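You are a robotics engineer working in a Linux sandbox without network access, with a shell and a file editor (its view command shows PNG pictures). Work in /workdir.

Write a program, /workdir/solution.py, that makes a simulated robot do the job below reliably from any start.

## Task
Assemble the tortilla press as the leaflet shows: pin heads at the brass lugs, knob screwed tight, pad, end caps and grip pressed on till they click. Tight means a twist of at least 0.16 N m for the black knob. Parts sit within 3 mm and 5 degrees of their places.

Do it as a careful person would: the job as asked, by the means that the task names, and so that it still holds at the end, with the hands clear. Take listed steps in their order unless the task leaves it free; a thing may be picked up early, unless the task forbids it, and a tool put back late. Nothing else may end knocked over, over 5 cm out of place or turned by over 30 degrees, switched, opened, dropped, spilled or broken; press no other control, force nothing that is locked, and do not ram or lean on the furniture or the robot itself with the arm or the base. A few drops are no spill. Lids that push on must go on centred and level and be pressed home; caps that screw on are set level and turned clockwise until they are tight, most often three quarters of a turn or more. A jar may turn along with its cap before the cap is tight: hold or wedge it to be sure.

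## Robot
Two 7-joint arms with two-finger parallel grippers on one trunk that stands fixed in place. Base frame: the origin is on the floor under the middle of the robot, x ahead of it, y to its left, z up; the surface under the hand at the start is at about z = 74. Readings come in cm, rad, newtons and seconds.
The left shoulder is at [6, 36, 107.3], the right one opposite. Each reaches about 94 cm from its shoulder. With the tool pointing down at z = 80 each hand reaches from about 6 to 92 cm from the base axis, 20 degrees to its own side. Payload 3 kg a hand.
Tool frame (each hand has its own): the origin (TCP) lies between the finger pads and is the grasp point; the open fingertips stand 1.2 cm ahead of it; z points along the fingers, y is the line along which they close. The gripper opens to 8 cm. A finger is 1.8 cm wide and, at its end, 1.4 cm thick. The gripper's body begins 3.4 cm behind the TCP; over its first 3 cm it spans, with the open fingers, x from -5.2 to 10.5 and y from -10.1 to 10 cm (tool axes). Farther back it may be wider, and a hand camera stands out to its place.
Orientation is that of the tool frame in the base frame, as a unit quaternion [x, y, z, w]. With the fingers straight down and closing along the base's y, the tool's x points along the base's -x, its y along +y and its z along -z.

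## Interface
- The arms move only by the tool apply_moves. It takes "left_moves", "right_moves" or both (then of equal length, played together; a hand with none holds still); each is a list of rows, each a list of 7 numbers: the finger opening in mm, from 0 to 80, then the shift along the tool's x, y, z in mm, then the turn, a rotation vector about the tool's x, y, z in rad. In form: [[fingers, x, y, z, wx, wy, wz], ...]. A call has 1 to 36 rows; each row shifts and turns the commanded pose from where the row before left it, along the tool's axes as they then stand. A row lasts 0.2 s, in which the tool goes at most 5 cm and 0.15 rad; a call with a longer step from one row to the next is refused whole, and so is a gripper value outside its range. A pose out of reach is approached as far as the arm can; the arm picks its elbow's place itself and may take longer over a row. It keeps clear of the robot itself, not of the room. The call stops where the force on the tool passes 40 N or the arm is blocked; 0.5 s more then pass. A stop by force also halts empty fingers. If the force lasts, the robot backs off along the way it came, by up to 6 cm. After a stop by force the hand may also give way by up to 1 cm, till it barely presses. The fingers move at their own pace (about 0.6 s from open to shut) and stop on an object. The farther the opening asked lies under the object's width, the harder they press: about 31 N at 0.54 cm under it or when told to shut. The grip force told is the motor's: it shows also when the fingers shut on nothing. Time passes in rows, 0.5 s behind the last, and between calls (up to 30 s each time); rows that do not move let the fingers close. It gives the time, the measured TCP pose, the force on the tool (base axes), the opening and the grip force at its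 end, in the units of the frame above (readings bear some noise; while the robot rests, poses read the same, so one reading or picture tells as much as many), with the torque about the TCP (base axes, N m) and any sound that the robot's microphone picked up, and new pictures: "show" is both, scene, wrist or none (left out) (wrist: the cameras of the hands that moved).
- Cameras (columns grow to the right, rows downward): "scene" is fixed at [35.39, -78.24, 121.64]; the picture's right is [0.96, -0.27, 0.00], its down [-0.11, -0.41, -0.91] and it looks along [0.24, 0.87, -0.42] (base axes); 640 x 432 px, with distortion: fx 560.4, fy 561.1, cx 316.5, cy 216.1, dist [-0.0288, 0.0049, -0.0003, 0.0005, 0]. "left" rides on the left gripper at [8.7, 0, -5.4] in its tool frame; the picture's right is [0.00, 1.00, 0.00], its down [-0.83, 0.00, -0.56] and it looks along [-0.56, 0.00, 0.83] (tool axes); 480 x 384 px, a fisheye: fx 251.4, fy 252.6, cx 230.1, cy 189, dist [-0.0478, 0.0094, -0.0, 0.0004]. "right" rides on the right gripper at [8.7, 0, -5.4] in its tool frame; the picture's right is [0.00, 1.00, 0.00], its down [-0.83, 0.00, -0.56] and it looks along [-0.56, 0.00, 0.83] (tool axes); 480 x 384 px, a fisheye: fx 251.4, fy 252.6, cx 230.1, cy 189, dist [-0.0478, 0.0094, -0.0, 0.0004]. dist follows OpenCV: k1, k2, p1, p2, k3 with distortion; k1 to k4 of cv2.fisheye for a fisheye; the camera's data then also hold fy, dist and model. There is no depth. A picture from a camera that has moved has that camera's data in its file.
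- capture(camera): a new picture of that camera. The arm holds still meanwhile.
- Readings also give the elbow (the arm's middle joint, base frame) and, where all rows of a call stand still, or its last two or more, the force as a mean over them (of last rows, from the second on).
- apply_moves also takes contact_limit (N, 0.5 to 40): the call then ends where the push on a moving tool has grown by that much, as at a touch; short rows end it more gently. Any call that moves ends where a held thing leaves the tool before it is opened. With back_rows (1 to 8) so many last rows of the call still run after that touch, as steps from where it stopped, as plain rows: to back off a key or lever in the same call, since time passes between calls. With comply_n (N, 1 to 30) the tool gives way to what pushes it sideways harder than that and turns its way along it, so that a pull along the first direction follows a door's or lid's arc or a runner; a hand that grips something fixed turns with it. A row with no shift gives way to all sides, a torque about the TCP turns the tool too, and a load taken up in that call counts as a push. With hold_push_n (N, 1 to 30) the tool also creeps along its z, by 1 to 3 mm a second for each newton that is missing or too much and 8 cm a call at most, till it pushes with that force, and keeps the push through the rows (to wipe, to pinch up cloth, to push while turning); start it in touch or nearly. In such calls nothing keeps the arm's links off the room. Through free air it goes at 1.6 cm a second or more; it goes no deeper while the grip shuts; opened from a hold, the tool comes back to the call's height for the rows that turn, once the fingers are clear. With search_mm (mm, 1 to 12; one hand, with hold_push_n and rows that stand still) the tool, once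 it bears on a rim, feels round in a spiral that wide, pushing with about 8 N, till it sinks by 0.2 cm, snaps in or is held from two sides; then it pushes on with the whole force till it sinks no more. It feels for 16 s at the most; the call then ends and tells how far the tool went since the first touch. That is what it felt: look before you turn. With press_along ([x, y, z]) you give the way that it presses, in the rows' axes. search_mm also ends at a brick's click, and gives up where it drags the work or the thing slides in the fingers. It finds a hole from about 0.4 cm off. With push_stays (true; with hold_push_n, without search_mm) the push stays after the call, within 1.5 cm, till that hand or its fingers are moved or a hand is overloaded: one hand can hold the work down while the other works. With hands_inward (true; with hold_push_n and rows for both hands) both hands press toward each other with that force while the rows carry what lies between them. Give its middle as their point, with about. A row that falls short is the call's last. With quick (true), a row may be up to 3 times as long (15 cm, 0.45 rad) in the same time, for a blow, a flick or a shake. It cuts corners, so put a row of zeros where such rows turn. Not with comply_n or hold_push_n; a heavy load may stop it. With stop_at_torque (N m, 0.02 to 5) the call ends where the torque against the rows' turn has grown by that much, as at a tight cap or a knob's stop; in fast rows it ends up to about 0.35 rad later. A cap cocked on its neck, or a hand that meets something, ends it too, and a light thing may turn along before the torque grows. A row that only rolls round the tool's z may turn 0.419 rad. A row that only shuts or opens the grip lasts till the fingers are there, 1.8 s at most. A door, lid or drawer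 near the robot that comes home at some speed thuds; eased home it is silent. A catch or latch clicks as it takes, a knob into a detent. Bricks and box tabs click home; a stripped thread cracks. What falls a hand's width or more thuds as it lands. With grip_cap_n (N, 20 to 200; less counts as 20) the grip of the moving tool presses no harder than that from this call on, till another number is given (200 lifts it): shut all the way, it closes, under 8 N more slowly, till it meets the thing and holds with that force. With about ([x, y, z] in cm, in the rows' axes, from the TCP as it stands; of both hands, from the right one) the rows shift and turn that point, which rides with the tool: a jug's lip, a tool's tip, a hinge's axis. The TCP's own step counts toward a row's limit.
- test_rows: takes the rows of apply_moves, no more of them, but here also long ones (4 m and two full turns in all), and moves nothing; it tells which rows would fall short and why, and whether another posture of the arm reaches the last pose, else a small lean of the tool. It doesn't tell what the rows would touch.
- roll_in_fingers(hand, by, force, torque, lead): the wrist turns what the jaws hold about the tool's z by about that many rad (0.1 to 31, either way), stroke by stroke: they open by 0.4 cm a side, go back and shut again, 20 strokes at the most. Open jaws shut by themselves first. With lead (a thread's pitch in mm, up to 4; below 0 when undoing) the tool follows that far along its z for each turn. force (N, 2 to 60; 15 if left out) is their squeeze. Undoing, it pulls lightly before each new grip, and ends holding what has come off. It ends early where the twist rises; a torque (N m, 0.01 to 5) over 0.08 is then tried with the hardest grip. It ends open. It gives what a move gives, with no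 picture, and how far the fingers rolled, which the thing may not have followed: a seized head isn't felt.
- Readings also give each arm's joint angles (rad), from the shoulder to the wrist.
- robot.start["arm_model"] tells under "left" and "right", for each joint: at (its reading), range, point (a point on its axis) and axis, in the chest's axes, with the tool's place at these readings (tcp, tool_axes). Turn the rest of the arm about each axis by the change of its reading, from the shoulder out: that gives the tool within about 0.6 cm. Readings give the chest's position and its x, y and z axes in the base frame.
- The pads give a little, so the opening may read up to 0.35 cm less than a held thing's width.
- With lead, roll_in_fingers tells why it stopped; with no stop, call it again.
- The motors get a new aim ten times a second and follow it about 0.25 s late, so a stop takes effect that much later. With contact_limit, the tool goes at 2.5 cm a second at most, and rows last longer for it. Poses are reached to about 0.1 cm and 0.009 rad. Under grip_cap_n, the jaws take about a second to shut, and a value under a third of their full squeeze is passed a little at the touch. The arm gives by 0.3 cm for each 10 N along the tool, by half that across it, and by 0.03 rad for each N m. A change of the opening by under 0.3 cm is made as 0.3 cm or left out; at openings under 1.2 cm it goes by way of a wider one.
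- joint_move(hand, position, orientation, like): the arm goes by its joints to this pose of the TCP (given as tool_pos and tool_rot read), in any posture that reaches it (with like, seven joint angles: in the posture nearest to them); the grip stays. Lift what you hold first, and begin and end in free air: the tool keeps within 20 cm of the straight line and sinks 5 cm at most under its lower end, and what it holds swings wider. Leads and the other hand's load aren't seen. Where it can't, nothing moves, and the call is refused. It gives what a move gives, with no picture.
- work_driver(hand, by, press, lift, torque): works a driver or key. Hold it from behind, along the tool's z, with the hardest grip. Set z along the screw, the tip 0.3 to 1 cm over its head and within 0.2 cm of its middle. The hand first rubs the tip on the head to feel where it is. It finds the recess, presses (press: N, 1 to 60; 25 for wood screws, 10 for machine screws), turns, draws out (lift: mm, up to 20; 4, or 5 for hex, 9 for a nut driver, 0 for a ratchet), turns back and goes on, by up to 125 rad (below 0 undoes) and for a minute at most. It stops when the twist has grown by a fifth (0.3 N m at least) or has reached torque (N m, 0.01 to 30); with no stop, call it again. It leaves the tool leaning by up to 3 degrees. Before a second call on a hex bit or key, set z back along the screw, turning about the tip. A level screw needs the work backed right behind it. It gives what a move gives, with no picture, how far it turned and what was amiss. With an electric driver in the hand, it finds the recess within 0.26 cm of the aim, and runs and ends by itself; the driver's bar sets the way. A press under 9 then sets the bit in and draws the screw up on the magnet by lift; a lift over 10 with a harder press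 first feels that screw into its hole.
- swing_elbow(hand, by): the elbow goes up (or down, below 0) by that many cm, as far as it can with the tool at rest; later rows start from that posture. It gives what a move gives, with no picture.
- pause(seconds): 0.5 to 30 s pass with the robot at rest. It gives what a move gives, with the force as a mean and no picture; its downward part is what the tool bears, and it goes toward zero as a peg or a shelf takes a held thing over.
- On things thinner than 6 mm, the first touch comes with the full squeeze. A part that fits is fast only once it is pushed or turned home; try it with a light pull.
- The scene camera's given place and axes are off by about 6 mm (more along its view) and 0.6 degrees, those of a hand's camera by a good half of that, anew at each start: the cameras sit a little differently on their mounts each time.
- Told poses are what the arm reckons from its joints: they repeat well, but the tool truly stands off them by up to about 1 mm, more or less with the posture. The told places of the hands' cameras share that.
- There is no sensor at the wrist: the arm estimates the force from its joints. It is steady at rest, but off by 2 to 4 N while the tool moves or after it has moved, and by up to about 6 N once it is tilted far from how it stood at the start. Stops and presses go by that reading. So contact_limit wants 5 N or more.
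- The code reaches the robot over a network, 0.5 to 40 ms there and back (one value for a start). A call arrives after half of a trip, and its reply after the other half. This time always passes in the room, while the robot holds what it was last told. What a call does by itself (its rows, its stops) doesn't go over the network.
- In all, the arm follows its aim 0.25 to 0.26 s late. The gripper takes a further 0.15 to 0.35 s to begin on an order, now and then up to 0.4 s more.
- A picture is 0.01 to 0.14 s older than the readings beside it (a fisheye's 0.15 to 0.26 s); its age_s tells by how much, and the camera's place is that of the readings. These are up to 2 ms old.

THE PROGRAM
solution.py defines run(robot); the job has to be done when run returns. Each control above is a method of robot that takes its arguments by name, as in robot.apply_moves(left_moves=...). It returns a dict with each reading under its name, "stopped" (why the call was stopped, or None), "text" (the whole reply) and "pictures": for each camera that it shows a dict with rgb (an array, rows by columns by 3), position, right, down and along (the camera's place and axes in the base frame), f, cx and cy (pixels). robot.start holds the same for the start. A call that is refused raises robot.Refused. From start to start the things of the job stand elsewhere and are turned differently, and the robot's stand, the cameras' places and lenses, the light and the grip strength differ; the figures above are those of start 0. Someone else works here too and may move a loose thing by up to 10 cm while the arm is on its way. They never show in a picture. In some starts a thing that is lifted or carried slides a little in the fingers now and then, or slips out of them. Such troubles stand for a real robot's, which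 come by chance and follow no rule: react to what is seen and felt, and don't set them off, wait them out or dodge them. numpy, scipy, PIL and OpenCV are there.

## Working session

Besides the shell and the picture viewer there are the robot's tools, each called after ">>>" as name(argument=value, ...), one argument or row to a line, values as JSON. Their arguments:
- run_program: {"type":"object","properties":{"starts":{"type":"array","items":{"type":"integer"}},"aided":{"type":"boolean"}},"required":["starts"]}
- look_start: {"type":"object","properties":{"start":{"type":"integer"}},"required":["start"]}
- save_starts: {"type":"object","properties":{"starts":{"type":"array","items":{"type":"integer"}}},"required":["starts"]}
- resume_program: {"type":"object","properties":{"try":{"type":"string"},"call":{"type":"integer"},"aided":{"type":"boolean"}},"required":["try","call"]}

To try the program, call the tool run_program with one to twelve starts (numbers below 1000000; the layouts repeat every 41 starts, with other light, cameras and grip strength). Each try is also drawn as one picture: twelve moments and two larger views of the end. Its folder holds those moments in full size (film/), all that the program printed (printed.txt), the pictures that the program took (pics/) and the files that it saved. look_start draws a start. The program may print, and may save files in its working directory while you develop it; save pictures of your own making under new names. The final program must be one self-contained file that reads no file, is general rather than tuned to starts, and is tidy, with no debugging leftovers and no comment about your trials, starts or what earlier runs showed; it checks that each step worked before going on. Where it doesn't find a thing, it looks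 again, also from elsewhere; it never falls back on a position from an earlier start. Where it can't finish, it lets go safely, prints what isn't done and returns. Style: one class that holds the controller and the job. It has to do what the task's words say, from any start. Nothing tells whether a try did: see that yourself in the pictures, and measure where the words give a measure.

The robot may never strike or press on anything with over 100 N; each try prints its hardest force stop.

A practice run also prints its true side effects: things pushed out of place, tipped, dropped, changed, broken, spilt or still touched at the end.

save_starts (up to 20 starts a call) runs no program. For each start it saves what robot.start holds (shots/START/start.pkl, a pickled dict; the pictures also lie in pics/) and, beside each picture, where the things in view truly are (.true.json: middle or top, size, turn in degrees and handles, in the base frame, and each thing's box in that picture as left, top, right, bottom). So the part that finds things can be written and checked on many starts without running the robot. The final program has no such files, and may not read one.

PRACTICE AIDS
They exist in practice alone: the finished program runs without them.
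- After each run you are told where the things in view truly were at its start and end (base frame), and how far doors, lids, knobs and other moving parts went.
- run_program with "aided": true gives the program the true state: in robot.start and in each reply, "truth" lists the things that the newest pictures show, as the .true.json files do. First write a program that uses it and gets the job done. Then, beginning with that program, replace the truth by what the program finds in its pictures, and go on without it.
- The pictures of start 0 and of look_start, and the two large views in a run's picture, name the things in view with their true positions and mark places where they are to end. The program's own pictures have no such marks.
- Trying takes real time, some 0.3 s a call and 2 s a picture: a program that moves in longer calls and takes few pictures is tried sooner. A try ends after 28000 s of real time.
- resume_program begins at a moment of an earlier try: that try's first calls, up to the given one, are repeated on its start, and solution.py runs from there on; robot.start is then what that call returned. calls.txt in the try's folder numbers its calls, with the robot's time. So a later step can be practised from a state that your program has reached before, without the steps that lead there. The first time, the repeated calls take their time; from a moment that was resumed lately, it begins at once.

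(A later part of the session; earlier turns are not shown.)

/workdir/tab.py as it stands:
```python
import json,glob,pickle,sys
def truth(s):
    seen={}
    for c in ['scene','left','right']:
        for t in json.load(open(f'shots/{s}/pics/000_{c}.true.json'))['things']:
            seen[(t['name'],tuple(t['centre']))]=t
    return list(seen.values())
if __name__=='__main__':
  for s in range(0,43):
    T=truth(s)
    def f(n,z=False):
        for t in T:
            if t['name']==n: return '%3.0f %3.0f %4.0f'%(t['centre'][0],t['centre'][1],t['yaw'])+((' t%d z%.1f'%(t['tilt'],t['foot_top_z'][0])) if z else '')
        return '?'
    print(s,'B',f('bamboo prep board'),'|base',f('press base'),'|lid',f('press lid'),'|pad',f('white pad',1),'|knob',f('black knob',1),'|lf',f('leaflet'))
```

>>> run_program(
  starts=[31,32,34,18,19,21,23,33,11,157,283,419],
  aided=true,
)

```text
start 31: the program ran to its end; ended at 1178 s after 567 calls; force stops 1, the hardest at 40 N; side effects: none; picture: runs/038_start31/film.png
truly, at the start (base frame, cm): press base middle [67.7, -5.7, 79.3], turned -90.0 degrees; press lid middle [69.8, 17.3, 76.9], turned -20.0 degrees; press lever middle [66.2, -41.2, 76.2], turned -90.0 degrees; steel pin middle [53.1, -26.9, 77.0], turned -180.0 degrees; steel pin middle [59.6, -26.9, 77.0], turned -180.0 degrees; white pad middle [50.3, 12.8, 76.3], turned -90.0 degrees; black knob middle [54.7, 30.5, 76.8], turned -164.0 degrees; wooden grip middle [73.0, -34.2, 76.7], turned -90.0 degrees; black end cap middle [68.7, -20.8, 76.2], turned 89.0 degrees; black end cap middle [74.7, -26.3, 76.2], turned 89.0 degrees; bamboo prep board middle [65.7, -5.7, 75.5], turned -90.0 degrees; leaflet middle [99.3, -8.0, 87.3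], turned -89.0 degrees
truly, at the end (base frame, cm): press base middle [58.9, -10.5, 79.3], turned -59.0 degrees; press lid middle [57.7, -11.2, 79.3], turned -59.0 degrees; press lever middle [59.0, -10.5, 82.0], turned -59.0 degrees; steel pin middle [50.0, -15.7, 79.1], turned -149.0 degrees; steel pin middle [67.9, -5.1, 81.9], turned -149.0 degrees; white pad middle [58.6, -10.7, 80.2], turned 120.0 degrees; black knob middle [60.0, -16.0, 80.0], turned -74.0 degrees; wooden grip middle [48.9, -16.4, 81.9], turned -59.0 degrees; black end cap middle [48.5, -13.1, 79.1], turned -149.0 degrees; black end cap middle [66.4, -2.5, 81.9], turned -150.0 degrees
The press is assembled.
setbacks: ["the lid isn't where it was"]

start 32: the program ran to its end; ended at 1872 s after 906 calls; force stops 0; side effects: none; picture: runs/038_start32/film.png
truly, at the start (base frame, cm): press base middle [59.4, -4.7, 79.3], turned 86.0 degrees; press lid middle [52.5, 28.7, 76.9], turned -23.0 degrees; press lever middle [51.0, -38.5, 76.2], turned -90.0 degrees; steel pin middle [37.9, -24.3, 77.0], turned -180.0 degrees; steel pin middle [44.4, -24.3, 77.0], turned -180.0 degrees; white pad middle [35.6, 6.8, 76.3], turned -23.0 degrees; black knob middle [34.8, 33.6, 76.8], turned -171.0 degrees; wooden grip middle [57.7, -31.5, 76.7], turned -90.0 degrees; black end cap middle [53.5, -18.1, 76.2], turned 89.0 degrees; black end cap middle [59.5, -23.6, 76.2], turned 89.0 degrees; bamboo prep board middle [50.5, -3.0, 75.5], turned -90.0 degrees; leaflet middle [83.9, 0.4, 87.3], turned -89.0 degrees
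truly, at the end (base frame, cm): press base middle [49.2, 4.6, 79.3], turned 146.0 degrees; press lid middle [50.1, 6.0, 79.3], turned 146.0 degrees; press lever middle [49.2, 4.6, 82.0], turned 146.0 degrees; steel pin middle [55.1, 13.3, 79.1], turned 56.0 degrees; steel pin middle [43.4, -4.1, 81.9], turned 56.0 degrees; white pad middle [49.6, 5.1, 80.2], turned -34.0 degrees; black knob middle [46.1, 9.3, 80.0], turned -131.0 degrees; wooden grip middle [55.7, 14.3, 81.9], turned 21.0 degrees; black end cap middle [46.0, -5.8, 81.9], turned -111.0 degrees; black end cap middle [57.6, 11.6, 79.1], turned -123.0 degrees
The press is assembled.
setbacks: ['a part slipped out of the fingers', 'the left arm was held up', 'a part slipped out of the fingers', 'a part slipped out of the fingers']

start 34: the program ran to its end; ended at 1368 s after 648 calls; force stops 0; side effects: none; picture: runs/038_start34/film.png
truly, at the start (base frame, cm): press base middle [54.1, 10.7, 79.3], turned -77.0 degrees; press lid middle [57.0, 40.5, 76.9], turned -86.0 degrees; press lever middle [57.3, -23.9, 76.2], turned -91.0 degrees; steel pin middle [44.4, -9.4, 77.0], turned 179.0 degrees; steel pin middle [50.9, -9.5, 77.0], turned 179.0 degrees; white pad middle [40.8, 25.3, 76.3], turned 55.0 degrees; black knob middle [41.2, 36.8, 76.8], turned -171.0 degrees; wooden grip middle [64.1, -17.0, 76.7], turned -91.0 degrees; black end cap middle [60.1, -3.5, 76.2], turned 90.0 degrees; black end cap middle [66.0, -9.1, 76.2], turned 90.0 degrees; leaflet middle [87.2, 17.9, 87.3], turned -89.0 degrees; bamboo prep board middle [57.3, 11.6, 75.5], turned -91.0 degrees
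truly, at the end (base frame, cm): press base middle [49.1, 13.2, 79.3], turned -46.0 degrees; press lid middle [47.9, 12.1, 79.3], turned -46.0 degrees; press lever middle [49.1, 13.2, 82.0], turned -46.0 degrees; steel pin middle [41.5, 6.0, 79.1], turned -136.0 degrees; steel pin middle [56.6, 20.5, 81.9], turned -136.0 degrees; white pad middle [48.7, 12.8, 80.2], turned -48.0 degrees; black knob middle [51.2, 8.0, 80.0], turned 160.0 degrees; wooden grip middle [40.7, 5.2, 81.9], turned -46.0 degrees; black end cap middle [39.4, 8.2, 79.1], turned -136.0 degrees; black end cap middle [54.5, 22.7, 81.9], turned 44.0 degrees; bamboo prep board middle [57.3, 11.6, 75.5], turned -91.0 degrees
The press is assembled.
setbacks: ["the knob isn't where it was", 'the robot refused a move', 'the robot refused a move', 'a part slipped out of the fingers']

start 18: the program ran to its end; ended at 1735 s after 825 calls; force stops 0; side effects: none; picture: runs/038_start18/film.png
truly, at the start (base frame, cm): press base middle [57.3, 9.6, 79.3], turned 103.0 degrees; press lid middle [62.4, 37.6, 76.9], turned 28.0 degrees; press lever middle [57.8, -30.4, 76.2], turned -90.0 degrees; steel pin middle [44.6, -16.2, 77.0], turned -180.0 degrees; steel pin middle [51.1, -16.2, 77.0], turned -180.0 degrees; white pad middle [40.0, 19.7, 76.3], turned 46.0 degrees; black knob middle [46.9, 31.6, 76.8], turned 66.0 degrees; wooden grip middle [64.5, -23.4, 76.7], turned -90.0 degrees; black end cap middle [60.1, -10.0, 76.2], turned 90.0 degrees; black end cap middle [66.2, -15.5, 76.2], turned 90.0 degrees; bamboo prep board middle [57.0, 5.1, 75.5], turned -90.0 degrees; leaflet middle [87.5, 13.0, 87.3], turned -88.0 degrees
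truly, at the end (base frame, cm): press base middle [50.1, 4.9, 79.3], turned 55.0 degrees; press lid middle [51.4, 4.0, 79.3], turned 55.0 degrees; press lever middle [50.1, 5.0, 82.0], turned 55.0 degrees; steel pin middle [41.5, 10.8, 81.9], turned -35.0 degrees; white pad middle [50.6, 4.6, 80.2], turned 54.0 degrees; black knob middle [54.8, 8.0, 80.0], turned 55.0 degrees; wooden grip middle [59.7, -1.7, 81.9], turned -84.0 degrees; black end cap middle [56.9, -3.6, 79.1], turned -35.0 degrees; black end cap middle [39.7, 8.4, 81.9], turned 146.0 degrees
The press is assembled.
setbacks: ["the pin didn't go home", "the pin didn't go home", 'the pin has shifted in the fingers', 'a part slipped out of the fingers', "the grip isn't where it was", 'a part slipped out of the fingers']

start 19: the program ran to its end; ended at 1180 s after 558 calls; force stops 0; side effects: none; picture: runs/038_start19/film.png
truly, at the start (base frame, cm): press base middle [64.5, -2.4, 79.3], turned -101.0 degrees; press lid middle [61.7, 31.5, 76.9], turned 92.0 degrees; press lever middle [61.0, -38.5, 76.2], turned -90.0 degrees; steel pin middle [47.9, -24.3, 77.0], turned -180.0 degrees; steel pin middle [54.4, -24.3, 77.0], turned -180.0 degrees; white pad middle [44.4, 1.0, 76.3], turned -72.0 degrees; black knob middle [45.9, 25.8, 76.8], turned 84.0 degrees; wooden grip middle [67.7, -31.5, 76.7], turned -90.0 degrees; black end cap middle [63.5, -18.1, 76.2], turned 89.0 degrees; black end cap middle [69.5, -23.6, 76.2], turned 89.0 degrees; bamboo prep board middle [60.5, -3.0, 75.5], turned -90.0 degrees
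truly, at the end (base frame, cm): press base middle [62.4, -5.4, 79.3], turned -72.0 degrees; press lid middle [61.0, -5.8, 79.3], turned -72.0 degrees; press lever middle [62.4, -5.4, 82.0], turned -72.0 degrees; steel pin middle [52.4, -8.5, 79.1], turned -162.0 degrees; steel pin middle [72.3, -2.1, 81.9], turned -162.0 degrees; white pad middle [61.9, -5.5, 80.2], turned -72.0 degrees; black knob middle [62.1, -10.9, 80.0], turned -25.0 degrees; wooden grip middle [51.3, -9.0, 81.9], turned -72.0 degrees; black end cap middle [51.5, -5.7, 79.1], turned -162.0 degrees; black end cap middle [71.4, 0.8, 81.9], turned -166.0 degrees
The press is assembled.
setbacks: ["the fingers didn't close on the part"]

start 21: the program ran to its end; ended at 1416 s after 676 calls; force stops 0; side effects: none; picture: runs/038_start21/film.png
truly, at the start (base frame, cm): press base middle [65.2, 1.7, 79.3], turned 90.0 degrees; press lid middle [66.6, 32.0, 76.9], turned 101.0 degrees; press lever middle [62.9, -36.6, 76.2], turned -88.0 degrees; steel pin middle [49.3, -22.8, 77.0], turned -178.0 degrees; steel pin middle [55.8, -22.6, 77.0], turned -178.0 degrees; white pad middle [46.8, 15.2, 76.3], turned 62.0 degrees; black knob middle [46.0, 35.7, 76.8], turned -13.0 degrees; wooden grip middle [69.4, -29.4, 76.7], turned -88.0 degrees; black end cap middle [64.7, -16.1, 76.2], turned 91.0 degrees; black end cap middle [70.9, -21.4, 76.2], turned 91.0 degrees; bamboo prep board middle [61.2, -1.1, 75.5], turned -88.0 degrees; leaflet middle [95.8, 3.7, 87.3], turned -86.0 degrees
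truly, at the end (base frame, cm): press base middle [57.0, -5.5, 79.3], turned 139.0 degrees; press lid middle [58.1, -4.3, 79.3], turned 139.0 degrees; press lever middle [57.0, -5.5, 82.0], turned 139.0 degrees; steel pin middle [50.1, -13.4, 81.9], turned 49.0 degrees; steel pin middle [64.0, 2.3, 79.1], turned 49.0 degrees; white pad middle [57.4, -5.1, 80.2], turned -41.0 degrees; black knob middle [54.5, -0.5, 80.0], turned -59.0 degrees; wooden grip middle [64.7, 3.2, 81.9], turned 139.0 degrees; black end cap middle [66.2, 0.3, 79.1], turned 48.0 degrees; black end cap middle [52.4, -15.4, 81.9], turned -131.0 degrees
The press is assembled.
setbacks: ['a part slipped out of the fingers', 'a part slipped out of the fingers']

start 23: the program ran to its end; ended at 1054 s after 496 calls; force stops 0; side effects: none; picture: runs/038_start23/film.png
truly, at the start (base frame, cm): press base middle [63.0, -1.5, 79.3], turned -89.0 degrees; press lid middle [66.1, 25.4, 76.9], turned -163.0 degrees; press lever middle [62.1, -37.0, 76.2], turned -89.0 degrees; steel pin middle [48.8, -23.0, 77.0], turned -179.0 degrees; steel pin middle [55.3, -22.9, 77.0], turned -179.0 degrees; white pad middle [44.7, 15.8, 76.3], turned 96.0 degrees; black knob middle [44.9, 31.7, 76.8], turned 117.0 degrees; wooden grip middle [68.7, -29.9, 76.7], turned -89.0 degrees; black end cap middle [64.2, -16.5, 76.2], turned 90.0 degrees; black end cap middle [70.3, -21.9, 76.2], turned 90.0 degrees; bamboo prep board middle [61.0, -1.5, 75.5], turned -89.0 degrees; short stadium wall middle [77.0, -64.5, 77.7], turned 0.0 degrees; leaflet middle [95.9, 6.8, 87.3], turned -94.0 degrees
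truly, at the end (base frame, cm): press base middle [57.6, -6.8, 79.3], turned -60.0 degrees; press lid middle [56.3, -7.5, 79.3], turned -60.0 degrees; press lever middle [57.7, -6.8, 82.0], turned -60.0 degrees; steel pin middle [48.5, -11.9, 79.1], turned -151.0 degrees; steel pin middle [66.7, -1.6, 81.9], turned -150.0 degrees; white pad middle [57.1, -7.0, 80.2], turned -61.0 degrees; black knob middle [58.4, -12.3, 80.0], turned 64.0 degrees; wooden grip middle [47.5, -12.6, 81.9], turned -60.0 degrees; black end cap middle [47.0, -9.3, 79.1], turned -151.0 degrees; black end cap middle [65.2, 1.0, 81.9], turned 30.0 degrees
The press is assembled.
setbacks: []

start 33: the program ran to its end; ended at 1407 s after 691 calls; force stops 0; side effects: none; picture: runs/038_start33/film.png
truly, at the start (base frame, cm): press base middle [73.2, -1.0, 79.3], turned 160.0 degrees; press lid middle [75.8, 26.5, 76.9], turned 169.0 degrees; press lever middle [65.9, -40.1, 76.2], turned -92.0 degrees; steel pin middle [53.3, -25.3, 77.0], turned 178.0 degrees; steel pin middle [59.8, -25.6, 77.0], turned 178.0 degrees; white pad middle [52.5, 14.8, 76.3], turned -86.0 degrees; black knob middle [56.4, 41.7, 75.6], turned 178.0 degrees; wooden grip middle [72.9, -33.3, 76.7], turned -92.0 degrees; black end cap middle [69.1, -19.8, 76.2], turned 87.0 degrees; black end cap middle [74.9, -25.5, 76.2], turned 87.0 degrees; bamboo prep board middle [66.7, -4.6, 75.5], turned -92.0 degrees
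truly, at the end (base frame, cm): press base middle [60.1, -4.0, 79.3], turned -126.0 degrees; press lid middle [58.8, -3.0, 79.3], turned -126.0 degrees; press lever middle [60.1, -4.0, 82.0], turned -126.0 degrees; steel pin middle [51.7, 2.2, 79.1], turned 144.0 degrees; steel pin middle [68.6, -10.2, 81.9], turned 144.0 degrees; white pad middle [59.6, -3.6, 80.2], turned -127.0 degrees; black knob middle [55.3, -6.9, 80.0], turned 45.0 degrees; wooden grip middle [50.7, 2.9, 81.9], turned -126.0 degrees; black end cap middle [70.4, -7.7, 81.9], turned 142.0 degrees
The press is assembled.
setbacks: ["the lid isn't where it was", 'a part slipped out of the fingers']

start 11: the program ran to its end; ended at 1203 s after 576 calls; force stops 1, the hardest at 40 N; side effects: none; picture: runs/038_start11/film.png
truly, at the start (base frame, cm): press base middle [59.8, 10.5, 79.3], turned -83.0 degrees; press lid middle [63.3, 37.9, 76.9], turned 147.0 degrees; press lever middle [58.5, -27.0, 76.2], turned -89.0 degrees; steel pin middle [45.0, -13.1, 77.0], turned -179.0 degrees; steel pin middle [51.5, -12.9, 77.0], turned -179.0 degrees; white pad middle [43.0, 28.9, 76.3], turned 120.0 degrees; black knob middle [38.8, 37.4, 76.8], turned 145.0 degrees; wooden grip middle [65.0, -19.8, 76.7], turned -89.0 degrees; black end cap middle [60.5, -6.5, 76.2], turned 91.0 degrees; black end cap middle [66.6, -11.9, 76.2], turned 91.0 degrees; bamboo prep board middle [57.1, 8.5, 75.5], turned -89.0 degrees
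truly, at the end (base frame, cm): press base middle [55.5, 5.4, 79.3], turned -52.0 degrees; press lid middle [54.3, 4.4, 79.3], turned -52.0 degrees; press lever middle [55.5, 5.5, 82.0], turned -52.0 degrees; steel pin middle [47.3, -1.0, 79.1], turned -142.0 degrees; steel pin middle [63.7, 12.0, 81.9], turned -142.0 degrees; white pad middle [55.1, 5.0, 80.2], turned -51.0 degrees; black knob middle [57.1, 0.0, 80.0], turned 131.0 degrees; wooden grip middle [46.4, -1.7, 81.9], turned -52.0 degrees; black end cap middle [45.4, 1.4, 79.1], turned -142.0 degrees; black end cap middle [61.8, 14.3, 81.9], turned -163.0 degrees; bamboo prep board middle [56.9, 8.5, 75.5], turned -89.0 degrees
The press is assembled.
setbacks: []

start 157: the program ran to its end; ended at 1380 s after 699 calls; force stops 0; side effects: none; picture: runs/038_start157/film.png
truly, at the start (base frame, cm): press base middle [54.1, 10.7, 79.3], turned -77.0 degrees; press lid middle [57.0, 40.5, 76.9], turned -86.0 degrees; press lever middle [57.3, -23.9, 76.2], turned -91.0 degrees; steel pin middle [44.4, -9.4, 77.0], turned 179.0 degrees; steel pin middle [50.9, -9.5, 77.0], turned 179.0 degrees; white pad middle [40.8, 25.3, 76.3], turned 55.0 degrees; black knob middle [41.2, 36.8, 76.8], turned -171.0 degrees; wooden grip middle [64.1, -17.0, 76.7], turned -91.0 degrees; black end cap middle [60.1, -3.5, 76.2], turned 90.0 degrees; black end cap middle [66.0, -9.1, 76.2], turned 90.0 degrees; bamboo prep board middle [57.3, 11.6, 75.5], turned -91.0 degrees; short stadium wall middle [72.0, -54.5, 77.7], turned 0.0 degrees; leaflet middle [87.2, 17.9, 87.3], turned -89.0 degrees
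truly, at the end (base frame, cm): press base middle [49.0, 13.1, 79.3], turned -47.0 degrees; press lid middle [47.8, 12.0, 79.3], turned -47.0 degrees; press lever middle [48.9, 13.1, 82.0], turned -47.0 degrees; steel pin middle [41.2, 6.0, 79.1], turned -137.0 degrees; steel pin middle [56.6, 20.2, 81.9], turned -137.0 degrees; white pad middle [48.5, 12.7, 80.2], turned -48.0 degrees; black knob middle [50.9, 7.8, 80.0], turned -131.0 degrees; wooden grip middle [40.3, 5.3, 81.9], turned -47.0 degrees; black end cap middle [54.6, 22.4, 81.9], turned 46.0 degrees; black end cap middle [39.2, 8.3, 79.1], turned -137.0 degrees; bamboo prep board middle [57.3, 11.6, 75.5], turned -91.0 degrees
The press is assembled.
setbacks: ['the robot refused a move', 'the robot refused a move']

start 283: the program ran to its end; ended at 1462 s after 719 calls; force stops 0; side effects: none; picture: runs/038_start283/film.png
truly, at the start (base frame, cm): press base middle [61.0, 6.7, 79.3], turned 100.0 degrees; press lid middle [63.7, 35.4, 76.9], turned 131.0 degrees; press lever middle [55.7, -32.7, 76.2], turned -91.0 degrees; steel pin middle [42.9, -18.3, 77.0], turned 179.0 degrees; steel pin middle [49.4, -18.4, 77.0], turned 179.0 degrees; white pad middle [44.4, 8.0, 76.3], turned 116.0 degrees; black knob middle [41.0, 28.3, 76.8], turned 31.0 degrees; wooden grip middle [62.6, -25.8, 76.7], turned -91.0 degrees; black end cap middle [58.5, -12.4, 76.2], turned 88.0 degrees; black end cap middle [64.4, -18.0, 76.2], turned 88.0 degrees; bamboo prep board middle [55.8, 2.8, 75.5], turned -91.0 degrees
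truly, at the end (base frame, cm): press base middle [57.9, 12.2, 79.3], turned 146.0 degrees; press lid middle [58.8, 13.6, 79.3], turned 146.0 degrees; press lever middle [57.9, 12.2, 82.0], turned 146.0 degrees; steel pin middle [63.8, 20.8, 79.1], turned -124.0 degrees; steel pin middle [52.1, 3.5, 81.9], turned 56.0 degrees; white pad middle [58.2, 12.7, 80.2], turned 146.0 degrees; black knob middle [54.8, 16.9, 80.0], turned 79.0 degrees; wooden grip middle [64.4, 21.9, 81.9], turned 146.0 degrees; black end cap middle [54.6, 1.8, 81.9], turned -122.0 degrees; black end cap middle [66.3, 19.2, 79.1], turned 56.0 degrees
The press is assembled.
setbacks: ['a part slipped out of the fingers', 'the cap has shifted in the fingers']

start 419: the program ran to its end; ended at 1481 s after 724 calls; force stops 0; side effects: none; picture: runs/038_start419/film.png
truly, at the start (base frame, cm): press base middle [57.2, 8.2, 79.3], turned -91.0 degrees; press lid middle [61.3, 29.6, 76.9], turned 76.0 degrees; press lever middle [55.2, -27.3, 76.2], turned -91.0 degrees; steel pin middle [42.3, -12.8, 77.0], turned 179.0 degrees; steel pin middle [48.8, -12.9, 77.0], turned 179.0 degrees; white pad middle [39.1, 28.5, 76.3], turned 50.0 degrees; black knob middle [44.8, 45.8, 76.8], turned -143.0 degrees; wooden grip middle [62.1, -20.4, 76.7], turned -91.0 degrees; black end cap middle [58.0, -6.9, 76.2], turned 89.0 degrees; black end cap middle [63.9, -12.5, 76.2], turned 89.0 degrees; bamboo prep board middle [55.2, 8.2, 75.5], turned -91.0 degrees; leaflet middle [89.5, 14.4, 87.3], turned -95.0 degrees
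truly, at the end (base frame, cm): press base middle [51.8, 4.4, 79.3], turned -46.0 degrees; press lid middle [50.7, 3.3, 79.3], turned -47.0 degrees; press lever middle [61.7, -23.6, 76.2], turned -92.0 degrees; steel pin middle [44.2, -2.8, 79.1], turned -136.0 degrees; steel pin middle [48.8, -12.9, 77.0], turned 179.0 degrees; white pad middle [51.4, 4.0, 80.2], turned -48.0 degrees; black knob middle [53.9, -0.8, 80.0], turned 145.0 degrees; wooden grip middle [62.0, -20.4, 76.7], turned -91.0 degrees; black end cap middle [42.1, -0.6, 79.1], turned 45.0 degrees; black end cap middle [63.9, -12.5, 76.2], turned 89.0 degrees; bamboo prep board middle [55.1, 8.2, 75.5], turned -91.0 degrees
Stopped, as no hand can take the lever where it lies. Not done: lever, pin, cap, grip.
setbacks: ["the lever isn't where it was", 'no hand can take the lever where it lies', 'no hand can take the lever where it lies', 'no hand can take the lever where it lies', 'no hand can take the lever where it lies', 'no hand can take the lever where it lies', 'no hand can take the lever where it lies', 'no hand can take the lever where it lies', 'no hand can take the lever where it lies']
```

```bash
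cd /workdir && cp -r src src_038 && grep -n "do_step 5" runs/038_start419/log.txt | head -1; awk '/do_step 5/{f=1} f' runs/038_start419/log.txt | cut -c1-200 | head -70
```

```text
290:> do_step 5 lever @381
> do_step 5 lever @381
 > place_base @381
 > locate lever @381
  .383 l joint t 850 elbow [ -7.  23. 134.] q3 0.56 at [ 38.02  35.99 102.98] F [-0.3, -1.6, 1.9] op 7.98
  .386 r joint t 854 elbow [ 18. -34. 138.] q3 -0.05 at [ 55.24 -27.11  91.13] F [0.4, -0.9, 0.2] op 7.98
  .390 r joint t 862 elbow [ 18. -34. 138.] q3 0.18 at [ 55.23 -27.11  91.14] F [0.6, -1.2, 0.6] op 7.98
  find lever v069 | share 0.59 at [ 55.21 -27.19  76.2 ] h -1 up 1.00 err [ 0.01  0.11 -0.  ] dyaw 0.1 tilt 90
 > pick right lever @392
  .394 r joint t 872 elbow [ 21. -32. 136.] q3 -0.20 at [ 58.23 -27.24  88.49] F [-0.5, -1.3, 1.2] op 3.13
  !! SETBACK the lever isn't where it was
fingers r 3.5 3.52
.398 r apply {'contact_limit': 7} at [ 58.2  -27.23  87.78] F [0.1, 0.5, -0.8] op 3.52
> recover @398
 > locate press @398
  .400 r joint t 881 elbow [ -7. -23. 134.] q3 0.56 at [ 38.   -36.01 102.98] F [1.9, 0.6, -1.4] op 3.52
  .403 l joint t 886 elbow [ 19.  27. 136.] q3 -0.03 at [51.78  4.3  91.51] F [0.7, 0.3, 1.9] op 7.98
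  .407 l joint t 893 elbow [ 19.  27. 136.] q3 0.04 at [51.74  4.33 91.54] F [0.9, 0.5, 0.6] op 7.98
  find press v072 | share 0.60 at [51.77  4.35 75.4 ] h 43 up 1.00 err [-0.03 -0.05  0.  ] dyaw -0.7 tilt 0
 measure lid ['v071', 'v072'] share 0.64 misfit [-0.03  0.03 -0.    0.    0.   -0.06] err [-0.04  0.01 -0.  ] dyaw 0.4 tilt 0
 press ['v071', 'v072'] share 0.66 at [51.81  4.36] 43.4 err [ 0.01 -0.04  0.  ] dyaw -0.6 tilt 0
> do_step 5 lever @409
 > place_base @409
 > locate lever @409
  .411 l joint t 907 elbow [ -7.  23. 134.] q3 0.56 at [ 37.99  36.06 103.03] F [1.7, -1.5, 1.1] op 7.98
  .414 r joint t 911 elbow [ 18. -34. 138.] q3 -0.04 at [ 55.22 -27.24  91.14] F [-0.9, -1.5, 1.0] op 8.0
  .418 r joint t 919 elbow [ 18. -35. 138.] q3 0.18 at [ 55.18 -27.22  91.13] F [0.2, 1.1, -1.4] op 8.0
  find lever v074 | share 0.44 at [ 61.79 -23.31  76.2 ] h -2 up 1.00 err [0.09 0.29 0.  ] dyaw 0.0 tilt 90
  .424 r joint t 932 elbow [ 22. -32. 135.] q3 -0.02 at [ 61.8  -23.29  91.1 ] F [-0.5, -0.3, 0.2] op 8.0
  find lever v076 | share 0.59 at [ 61.73 -23.5   76.2 ] h -2 up 1.00 err [ 0.03  0.1  -0.  ] dyaw 0.1 tilt 90
 > move_aside lever @426
  > place_base @426
  !! SETBACK no hand can take the lever where it lies
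> recover @426
 > locate press @426
  .428 r joint t 939 elbow [ -7. -23. 134.] q3 0.56 at [ 37.96 -36.06 102.98] F [1.3, 0.2, -0.2] op 8.0
  .431 l joint t 944 elbow [ 19.  27. 136.] q3 -0.02 at [51.81  4.39 91.47] F [0.9, -0.9, -0.1] op 7.98
  .435 l joint t 951 elbow [ 19.  28. 136.] q3 0.07 at [51.78  4.36 91.52] F [1.3, -0.8, 1.7] op 7.98
  find press v078 | share 0.60 at [51.75  4.38 75.4 ] h 43 up 1.00 err [-0.05 -0.02  0.  ] dyaw -0.7 tilt 0
 measure lid ['v077', 'v078'] share 0.64 misfit [ 0.02  0.03 -0.    0.    0.   -0.08] err [-0.06  0.04 -0.  ] dyaw 0.4 tilt 0
 press ['v077', 'v078'] share 0.64 at [51.75  4.35] 43.4 err [-0.05 -0.05  0.  ] dyaw -0.6 tilt 0
> do_step 5 lever @437
 > place_base @437
 > locate lever @437
  .439 l joint t 965 elbow [ -7.  23. 134.] q3 0.56 at [ 38.    36.02 103.01] F [0.4, -1.1, 2.1] op 7.98
  .442 r joint t 969 elbow [ 23. -33. 135.] q3 0.03 at [ 61.79 -23.47  91.1 ] F [-0.3, -0.7, 1.1] op 8.0
  .446 r joint t 977 elbow [ 23. -33. 135.] q3 0.04 at [ 61.72 -23.5   91.11] F [-0.6, -0.3, 0.3] op 8.0
  find lever v080 | share 0.62 at [ 61.77 -23.47  76.2 ] h -2 up 1.00 err [0.07 0.13 0.  ] dyaw 0.2 tilt 90
 > move_aside lever @448
  > place_base @448
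  !! SETBACK no hand can take the lever where it lies
> recover @448
 > survey @448
  .450 r joint t 986 elbow [ -7. -23. 134.] q3 0.56 at [ 38.01 -36.03 102.96] F [1.0, -0.1, -0.4] op 8.0
  .453 l joint t 990 elbow [ 11.  33. 139.] q3 0.07 at [44.98 11.5  94.42] F [1.1, 0.1, 1.7] op 7.98
  .457 l joint t 994 elbow [  6.  35. 140.] q3 0.12 at [45.26 37.49 94.41] F [1.4, -1.1, -0.6] op 7.98
  .462 r joint t 1001 elbow [ 10. -33. 139.] q3 0.06 at [ 44.75 -13.46  94.45] F [0.9, -1.0, -0.3] op 8.0
  .466 r joint t 1006 elbow [ -7. -23. 134.] q3 0.56 at [ 37.99 -36.01 103.02] F [1.8, 1.3, -1.4] op 8.0
  .469 l joint t 1010 elbow [ 19.  30. 136.] q3 0.01 at [57.05 11.39 94.42] F [0.9, -0.5, 1.1] op 7.98
  .473 l joint t 1015 elbow [ 17.  36. 138.] q3 -0.17 at [57.29 37.25 94.45] F [0.4, 0.9, 0.8] op 7.98
  .477 l joint t 1020 elbow [ -7.  23. 134.] q3 0.56 at [ 37.97  35.96 103.01] F [1.4, -1.1, 0.6] op 7.98
  .480 r joint t 1024 elbow [ 19. -30. 137.] q3 0.00 at [ 56.73 -13.61  94.3 ] F [0.2, -0.1, 0.5] op 8.0
  .484 r joint t 1029 elbow [ -7. -23. 134.] q3 0.56 at [ 38. -36. 103.] F [1.8, 0.1, -0.2] op 8.0
  .487 l joint t 1034 elbow [ 15.  31. 138.] q3 -0.01 at [51.01 11.44 94.38] F [-0.1, -0.6, 2.0] op 7.98
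  .491 l joint t 1038 elbow [ 12.  36. 139.] q3 0.08 at [51.26 37.47 94.4 ] F [0.2, -0.6, 1.8] op 7.98
  .495 l joint t 1044 elbow [ -7.  23. 134.] q3 0.56 at [ 38.  36. 103.] F [-0.8, -1.3, 0.9] op 7.98
  .498 r joint t 1048 elbow [ 15. -32. 139.] q3 0.07 at [ 50.76 -13.5   94.36] F [0.5, -0.9, 0.6] op 8.0
  .502 r joint t 1053 elbow [ -7. -23. 134.] q3 0.56 at [ 37.98 -36.01 103.01] F [1.9, 0.7, -0.5] op 8.0
  .505 l joint t 1057 elbow [ 16.  31. 138.] q3 0.16 at [51.06 11.46 94.37] F [0.4, 0.1, 1.7] op 7.98
  .509 l joint t 1061 elbow [ 12.  36. 139.] q3 -0.10 at [51.23 37.49 94.44] F [0.3, -0.4, 0.4] op 7.98
  .513 l joint t 1066 elbow [ -7.  23. 134.] q3 0.56 at [ 37.99  36.02 103.02] F [1.6, -0.6, 1.1] op 7.98
```

```bash
cd /workdir && grep -l "leant" runs/038*/log.txt; grep -h "leant" runs/038*/log.txt | cut -c1-300; grep -H REFUSED runs/038*/log.txt | cut -c1-420; grep -H "true_up" runs/038*/log.txt | cut -c1-120; grep -B6 -A3 "held up" runs/038_start32/log.txt | cut -c1-330
```

```text
runs/038_start157/log.txt:  REFUSED joint_move [52.42661145790268, 22.903053813337547, 89.99974737798695] [np.float64(0.9033001571124746), 0, np.float64(0.0), 2, np.float64(-2.7422988849396845e-17), 0.6, np.float64(0.16083391978070583)] it found no way there; nothing moved
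runs/038_start157/log.txt:  REFUSED joint_move [52.41186759955398, 22.914671737364976, 89.99982727724681] [np.float64(0.9035504396264652), 0, np.float64(0.0), 2, np.float64(-2.8573878324419e-17), 0.6, np.float64(0.16764644223710376)] it found no way there; nothing moved
runs/038_start34/log.txt:  REFUSED joint_move [52.33974733240375, 22.971415254926512, 89.9998255831268] [np.float64(0.9047739980631342), 0, np.float64(0.0), 2, np.float64(-2.617566081575338e-17), 0.6, np.float64(0.1534590431691861)] it found no way there; nothing moved
runs/038_start34/log.txt:  REFUSED joint_move [52.35572783865676, 22.95885426760245, 89.99983118800444] [np.float64(0.9045029818733147), 0, np.float64(0.0), 2, np.float64(-2.5320129774968508e-17), 0.6, np.float64(0.14840556111920686)] it found no way there; nothing moved
runs/038_start11/log.txt: true_up [ 0.    0.01 -0.   -0.35 -0.11  0.04]
runs/038_start11/log.txt: true_up [ 0.01 -0.   -0.01  0.16  0.1  -0.  ]
runs/038_start157/log.txt: true_up [ 0.    0.   -0.   -0.05 -0.22 -0.  ]
runs/038_start157/log.txt: true_up [ 0.    0.01 -0.01 -0.26 -0.03  0.01]
runs/038_start18/log.txt: true_up [ 0.   -0.   -0.01  0.09 -0.2  -0.  ]
runs/038_start18/log.txt: true_up [ 0.    0.   -0.   -0.07  0.03 -0.  ]
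runs/038_start19/log.txt: true_up [ 0.01 -0.   -0.01  0.09  0.23  0.  ]
runs/038_start19/log.txt: true_up [ 0.    0.    0.   -0.18  0.51 -0.01]
runs/038_start21/log.txt: true_up [ 0.    0.01 -0.01 -0.23 -0.29 -0.  ]
runs/038_start21/log.txt: true_up [ 0.   -0.   -0.    0.15 -0.06  0.01]
runs/038_start23/log.txt: true_up [-0.    0.    0.   -0.04 -0.17 -0.  ]
runs/038_start23/log.txt: true_up [ 0.    0.01 -0.01 -0.17  0.06  0.  ]
runs/038_start283/log.txt: true_up [ 0.    0.   -0.01 -0.02 -0.35 -0.  ]
runs/038_start283/log.txt: true_up [ 0.    0.   -0.01 -0.04  0.19  0.  ]
runs/038_start31/log.txt: true_up [ 0.    0.   -0.   -0.04 -0.27 -0.  ]
runs/038_start31/log.txt: true_up [ 0.    0.   -0.01 -0.09 -0.75  0.  ]
runs/038_start32/log.txt: true_up [ 0.    0.01 -0.   -0.31 -0.09  0.03]
runs/038_start32/log.txt: true_up [ 0.    0.01 -0.   -0.26  0.01  0.01]
runs/038_start33/log.txt: true_up [ 0.    0.   -0.01  0.12  0.01  0.  ]
runs/038_start33/log.txt: true_up [ 0.    0.   -0.01  0.05 -0.5   0.01]
runs/038_start34/log.txt: true_up [ 0.    0.   -0.01 -0.11 -0.14 -0.01]
runs/038_start34/log.txt: true_up [ 0.   -0.   -0.01  0.11 -0.21  0.  ]
runs/038_start419/log.txt: true_up [ 0.    0.01 -0.01 -0.18 -0.17 -0.  ]
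runs/038_start419/log.txt: true_up [-0.    0.    0.   -0.03 -0.09 -0.  ]
 > pick left knob @317
  .319 l joint t 611 elbow [ -0.  24. 137.] q3 0.93 at [34.84 33.62 88.5 ] F [0.9, -1.3, 0.5] op 4.71
  track knob ['v056'] share 0.74 err [-0.02 -0.02 -0.02] dyaw -76.6 tilt 0
  .323 l apply {'contact_limit': 9} at [34.72 33.57 77.34] F [0.7, 0.4, 1.1] op 4.71
  fingers l 0.0 3.12
  .325 l apply {} at [34.71 33.62 80.57] F [-0.1, 0.5, -0.9] op 3.12 left hand out of reach, approached as far as the arm can: row 4 (row 4: joint 4 at its end (1 is at the shoulder); short by 0.8 cm and 0.0 rad)
  !! SETBACK the left arm was held up
> recover @326
 > locate press @326
  .328 l joint t 626 elbow [ 18.  28. 137.] q3 0.11 at [49.48  5.12 91.45] F [-0.7, -0.6, -0.5] op 3.11
```

```bash
cd /workdir && grep -B12 -A8 REFUSED runs/038_start157/log.txt | cut -c1-210 | head -60; cat dev/ut.py
```

```text
 > place_base @310
 > locate lever @310
  .312 l joint t 722 elbow [ -7.  23. 134.] q3 0.56 at [ 37.97  36.01 103.06] F [0.0, -3.0, -1.0] op 7.99
  .315 r joint t 726 elbow [ 19. -32. 137.] q3 -0.09 at [ 57.29 -24.    91.1 ] F [-0.9, 0.8, 0.9] op 7.99
  .319 r joint t 733 elbow [ 20. -34. 137.] q3 0.23 at [ 57.28 -24.02  91.1 ] F [-0.2, 1.4, 0.2] op 7.99
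  find lever v057 | share 0.65 at [ 57.28 -23.83  76.2 ] h -1 up 1.00 err [-0.02  0.07 -0.  ] dyaw 0.1 tilt 90
 > pick right lever @321
  .323 r joint t 743 elbow [ 23. -32. 135.] q3 -0.01 at [ 60.28 -23.9   88.5 ] F [-0.6, 1.1, 0.2] op 3.03
  track lever ['v058'] share 0.71 err [ 0.06  0.07 -0.  ] dyaw -0.1 tilt 90
  .327 r apply {'contact_limit': 9} at [ 60.33 -23.85  76.71] F [-0.6, 0.4, -0.7] op 3.03
  fingers r 0.0 1.55
 > line_up lever @329
  REFUSED joint_move [52.42661145790268, 22.903053813337547, 89.99974737798695] [np.float64(0.9033001571124746), 0, np.float64(0.0), 2, np.float64(-2.7422988849396845e-17), 0.6, np.float64(0.16083391978070583)]
  !! SETBACK the robot refused a move
> recover @332
 > locate press @332
  .334 r joint t 756 elbow [ 20. -20. 132.] q3 -0.00 at [48.59 12.63 91.45] F [-1.0, 0.3, -1.2] op 1.55
  hold v059 share 0.83 [-0.03  0.01 -0.02  0.01 -0.31 -0.16] err [ 0.01  0.09 -0.  ] dyaw -0.1 tilt 90
  .338 r joint t 765 elbow [ 21. -20. 132.] q3 0.05 at [48.48 12.67 91.51] F [-0.6, 1.5, -1.6] op 1.55
  hold v060 share 0.80 [-0.03  0.01  0.01  0.01 -0.23 -0.23] err [-0.03 -0.03 -0.05] dyaw -0.3 tilt 90
  find press v060 | share 0.62 at [48.37 12.74 75.4 ] h 42 up 1.00 err [-0.23  0.04  0.  ] dyaw -1.3 tilt 0
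 measure lid ['v059', 'v060'] share 0.76 misfit [-0.1   0.1  -0.    0.    0.    0.53] err [-0.05  0.1  -0.  ] dyaw -0.1 tilt 0
 press ['v059', 'v060'] share 0.64 at [48.51 12.73] 42.4 err [-0.09  0.03  0.  ] dyaw -0.6 tilt 0
> do_step 5 lever @340
 > line_up lever @340
  REFUSED joint_move [52.41186759955398, 22.914671737364976, 89.99982727724681] [np.float64(0.9035504396264652), 0, np.float64(0.0), 2, np.float64(-2.8573878324419e-17), 0.6, np.float64(0.16764644223710376)] it
  !! SETBACK the robot refused a move
> recover @343
 > locate press @343
  hold v061 share 0.81 [-0.03  0.01  0.    0.01 -0.21 -0.16] err [-0.09 -0.07 -0.08] dyaw -0.3 tilt 90
  .347 r joint t 784 elbow [ 20. -19. 132.] q3 -0.02 at [48.47 12.67 91.5 ] F [-0.3, 1.0, -2.4] op 1.55
  hold v062 share 0.84 [-0.03  0.01 -0.02  0.01 -0.3  -0.07] err [ 0.07  0.08 -0.05] dyaw -0.4 tilt 90
  find press v062 | share 0.60 at [48.35 12.71 75.4 ] h 42 up 1.00 err [-0.25  0.01  0.  ] dyaw -1.1 tilt 0
 measure lid ['v061', 'v062'] share 0.75 misfit [-0.11  0.1  -0.    0.    0.    0.52] err [-0.07  0.07 -0.  ] dyaw -0.0 tilt 0
import sys,pickle,glob,time,json
sys.path.insert(0,'/workdir/dev'); sys.path.insert(0,'/workdir')
from sol import *
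np.set_printoptions(precision=2,suppress=True,linewidth=170)
def toolpose(r,h):
    T=np.eye(4); T[:3,3]=r[h+'_tool_pos']; T[:3,:3]=Rotation.from_quat(r[h+'_tool_rot']).as_matrix(); return T
def view_of(pic,r,mount=None):
    h=min(('left','right'),key=lambda h:norm(np.array(r[h+'_tool_pos'])-pic['position']))
    T=toolpose(r,h)
    if mount is None: mount=fit_mount(pic,T,h).pose
    v=make_view(pic,T,mount,[(finger_shape(r[h+"_opening"]),T)],h); v.rgb=pic['rgb']; v.hand=h; v.tool=T; v.opening=r[h+'_opening']; return v
_M={}
def raw(path):
    x=pickle.load(open(path if path.endswith('.pkl') else path+'.pkl','rb'))
    if x['pic']['rgb'].ndim<3: x['pic']['rgb']=cv2.imdecode(x['pic']['rgb'],1)
    return x
def load(path,mount=None):
    x=raw(path); st=x.get('state'); h=st['hand']; d=path.rsplit('/',1)[0]; mount=st['mount']
    if norm(mount[:3,3])<3:
        if (d,h) not in _M:
            y=raw(d+'/v00%d'%(1+(h=='right'))); _M[d,h]=fit_mount(y['pic'],toolpose(y['read'],h),h).pose
        mount=_M[d,h]
    v=view_of(x['pic'],x['read'],mount); v.truth=x['truth']; v.name=path.split('/')[-1][:4]; v.state=st; v.read=x['read']; v.pic=x['pic']; return v
def V(run,*ns,mount=None):
    d=glob.glob('/workdir/runs/%03d_*'%run)[0] if isinstance(run,int) else '/workdir/runs/'+(run if 'start' in run else run.replace('_','_start'))
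    return [load('%s/v%03d'%(d,n),mount) for n in ns]
DEG=np.repeat([1,57.3],3)
def start_views(s):
    r=pickle.load(open(f'/workdir/shots/{s}/start.pkl','rb')); vs=[view_of(r['pictures'][h],r) for h in('left','right')]
    for v in vs: v.name=f'{s}{v.hand[0]}'
    return vs
def tile(v,uvs,size=(480,384),crop=True,label='',pad=24,gamma=.7):
    cols=[(0,255,0),(255,0,255),(0,255,255),(255,255,0)]
    if not isinstance(uvs,list): uvs=[uvs]
    al=np.vstack(uvs[:1]) if uvs else np.zeros((0,2)); al=al[(al[:,0]>0)&(al[:,0]<480)&(al[:,1]>0)&(al[:,1]<384)]
    if crop and len(al)>1: c=(al.min(0)+al.max(0))/2; k=(np.array(size)/(al.max(0)-al.min(0)+pad)).min()
    else: c=np.array([240,192]); k=size[0]/480
    A=np.array([[-k,0,size[0]/2+k*c[0]],[0,-k,size[1]/2+k*c[1]]])
    t=cv2.warpAffine((255*(v.rgb/255.)**gamma).astype(np.uint8),A,size,flags=cv2.INTER_CUBIC)
    for i,uv in enumerate(uvs):
        for u in uv@A[:,:2].T+A[:,2]:
            x,y=int(round(u[0])),int(round(u[1]))
            if 0<=x<size[0]-1 and 0<=y<size[1]-1: t[y:y+1+(k>2),x:x+1+(k>2)]=cols[i%4]
    cv2.putText(t,(getattr(v,'name','')+' '+label),(3,13),0,.42,(255,255,0)); return t
def sheet(tiles,cols,out='/workdir/m0.png'):
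    tiles=list(tiles)
    while len(tiles)%cols: tiles.append(tiles[0]*0)
    cv2.imwrite(out,np.vstack([np.hstack(tiles[i:i+cols]) for i in range(0,len(tiles),cols)])[...,::-1])
import os; os.chdir('/workdir')
from tab import truth
NAMES={'board':'bamboo prep board','base':'press base','lid':'press lid','lever':'press lever','grip':'wooden grip','knob':'black knob','pad':'white pad','pin':'steel pin','cap':'black end cap'}
def things(T,name): return [t for t in T if t['name']==NAMES[name]]
def err(name,pose,T):
    """error of the centre and of yaw against the nearest true thing"""
    c=carry(pose,KINDS[name].shape.centre); ts=things(T,name)
    if not ts: return None,None,None
    t=min(ts,key=lambda t:norm(c-t['centre'])); ax=pose[:3,0]
    return c-t['centre'],(np.degrees(np.arctan2(ax[1],ax[0]))-t['yaw']-90+180)%360-180,t
def restof(name,pose): return int(np.argmax([r[2,:3]@pose[2,:3] for r in KINDS[name].rests]))
def true_pose(name,t):
    if name=='board': return shift(*t['centre'][:2],BOARD)@turn(Z,t['yaw']+90)
    K=KINDS[name]; P=turn(Z,t['yaw']+90); c=carry(P,K.shape.centre); P=shift(*(np.array(t['centre'])-c))@P
    if name in('base','board','lid'): P[2,3]=BOARD
    return P
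def true_world(s):
    T=truth(s); w={n:[true_pose(n,t) for t in things(T,n)] for n in NAMES}
    loose=[SimpleNamespace(name=n,kind=KINDS[n],pose=p) for n in w if n not in('board','base') for p in w[n]]
    return w['board'][0],w['base'][0],loose
def job_of(v,press=None):
    st=v.state; j=PressAssembly.__new__(PressAssembly); j.board=st['board']; j.cradles=[]; j.clicks=0; j.fallen=set(); j.held=None; j.reading=v.read
    j.loose=[SimpleNamespace(name=n,kind=KINDS[n],pose=p) for n,p in st['loose']]
    j.fitted=[SimpleNamespace(name=n,kind=KINDS[n],place=p,step=STEPS[k]) for k,(n,p) in enumerate(st['fitted'])]
    j.press=None if st['press'] is None else SimpleNamespace(name='press',kind=j.press_kind(),pose=st['press'] if press is None else press)
    if st['held']: j.held=SimpleNamespace(part=SimpleNamespace(name=st['held'][0],kind=KINDS[st['held'][0]]),hand=st['held'][1],hold=st['held'][2])
    return j
def show(name,f,T):
    e,dy,t=err('base' if name=='press' else name,f.pose,T)
    if e is None: return 'share %.2f no truth'%f.share
    if name in('press','base'): e=e-[0,0,.6]
    return 'share %.2f ev %.0f rest %d err %s dyaw %.1f tilt %s'%(f.share,f.evidence,restof('base' if name=='press' else name,f.pose),e,dy,t['tilt'])
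```

```bash
cd /workdir && for f in runs/03[3-8]*/log.txt; do awk -v F=$(dirname $f | xargs basename) '/ find /{last[$2]=$0} /isn.t where it was/{want=$4; prev=last[want]; print F, "MOVED", want; print "   ", substr(prev,1,110); next} want!="" && $1=="find" && $2==want && /share/{print "   ", substr($0,1,110); want=""}' $f; done | sed 's/ *find //; s/| share//; s/err.*//' | paste - - - | cut -c1-190 | tr -s ' ' | head -50
```

```text
033_start2 MOVED press	press v023 0.53 at [56.61 6.57 75.4 ] h 105 up 1.00 	press v055 0.59 at [56.8 6.38 75.4 ] h 104 up 1.00 
033_start35 MOVED press	press v129 0.48 at [60.94 -4.6 75.4 ] h -19 up 1.00 	press v132 0.49 at [60.96 -4.64 75.4 ] h -19 up 1.00 
033_start35 MOVED press	press v132 0.49 at [60.96 -4.64 75.4 ] h -19 up 1.00 	press v135 0.48 at [60.94 -4.61 75.4 ] h -19 up 1.00 
033_start35 MOVED press	press v135 0.48 at [60.94 -4.61 75.4 ] h -19 up 1.00 	press v138 0.49 at [60.92 -4.61 75.4 ] h -19 up 1.00 
033_start35 MOVED press	press v138 0.49 at [60.92 -4.61 75.4 ] h -19 up 1.00 	033_start4 MOVED press
press v008 0.64 at [63.48 3.11 75.4 ] h 13 up 1.00 	press v011 0.65 at [59.11 -0.52 75.4 ] h 11 up 1.00 	033_start6 MOVED lever
lever v056 0.57 at [ 66.02 -42.11 76.2 ] h 0 up 1.00 	lever v061 0.56 at [ 58.43 -44.89 76.2 ] h 0 up 1.00 	035_start15 MOVED grip
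grip v097 0.75 at [ 57.6 -17.6 76.7] h 160 up 1.00 	grip v102 0.69 at [ 58.13 -22.96 76.7 ] h 150 up 1.00 	035_start17 MOVED press
press v005 0.65 at [67.52 5.02 75.4 ] h -1 up 1.00 	press v008 0.74 at [63.74 1.54 75.4 ] h -3 up 1.00 	035_start4 MOVED press
press v005 0.65 at [67.66 6.81 75.4 ] h -2 up 1.00 	press v008 0.65 at [73.56 14.76 75.4 ] h 1 up 1.00 	036_start21 MOVED press
press v008 0.72 at [60.09 1.66 75.4 ] h -180 up 1.00 	press v011 0.66 at [60.76 -6.24 75.4 ] h -177 up 1.00 	037_start34 MOVED press
press v109 0.48 at [48.18 12.39 75.4 ] h 41 up 1.00 	press v124 0.55 at [48.24 12.43 75.4 ] h 42 up 1.00 	038_start18 MOVED grip
grip v108 0.79 at [ 64.39 -23.35 76.7 ] h 0 up 1.00 	grip v113 0.68 at [ 66.44 -30.28 76.7 ] h -4 up 1.00 	038_start31 MOVED lid
lid v017 0.66 at [70.26 18.7 75.4 ] h 70 up 1.00 	lid v022 0.65 at [61.35 16.13 75.4 ] h 71 up 1.00 	038_start33 MOVED lid
lid v014 0.63 at [75.48 25.03 75.4 ] h -101 up 1.00 	lid v019 0.62 at [66.08 23.6 75.4 ] h -102 up 1.00 	038_start34 MOVED knob
knob v047 0.68 at [41.21 36.74 75.4 ] h -40 up 1.00 	knob v055 0.69 at [47.87 30.64 75.4 ] h -39 up 1.00 	038_start419 MOVED lever
lever v069 0.59 at [ 55.21 -27.19 76.2 ] h -1 up 1.00 	lever v074 0.44 at [ 61.79 -23.31 76.2 ] h -2 up 1.00 	
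```

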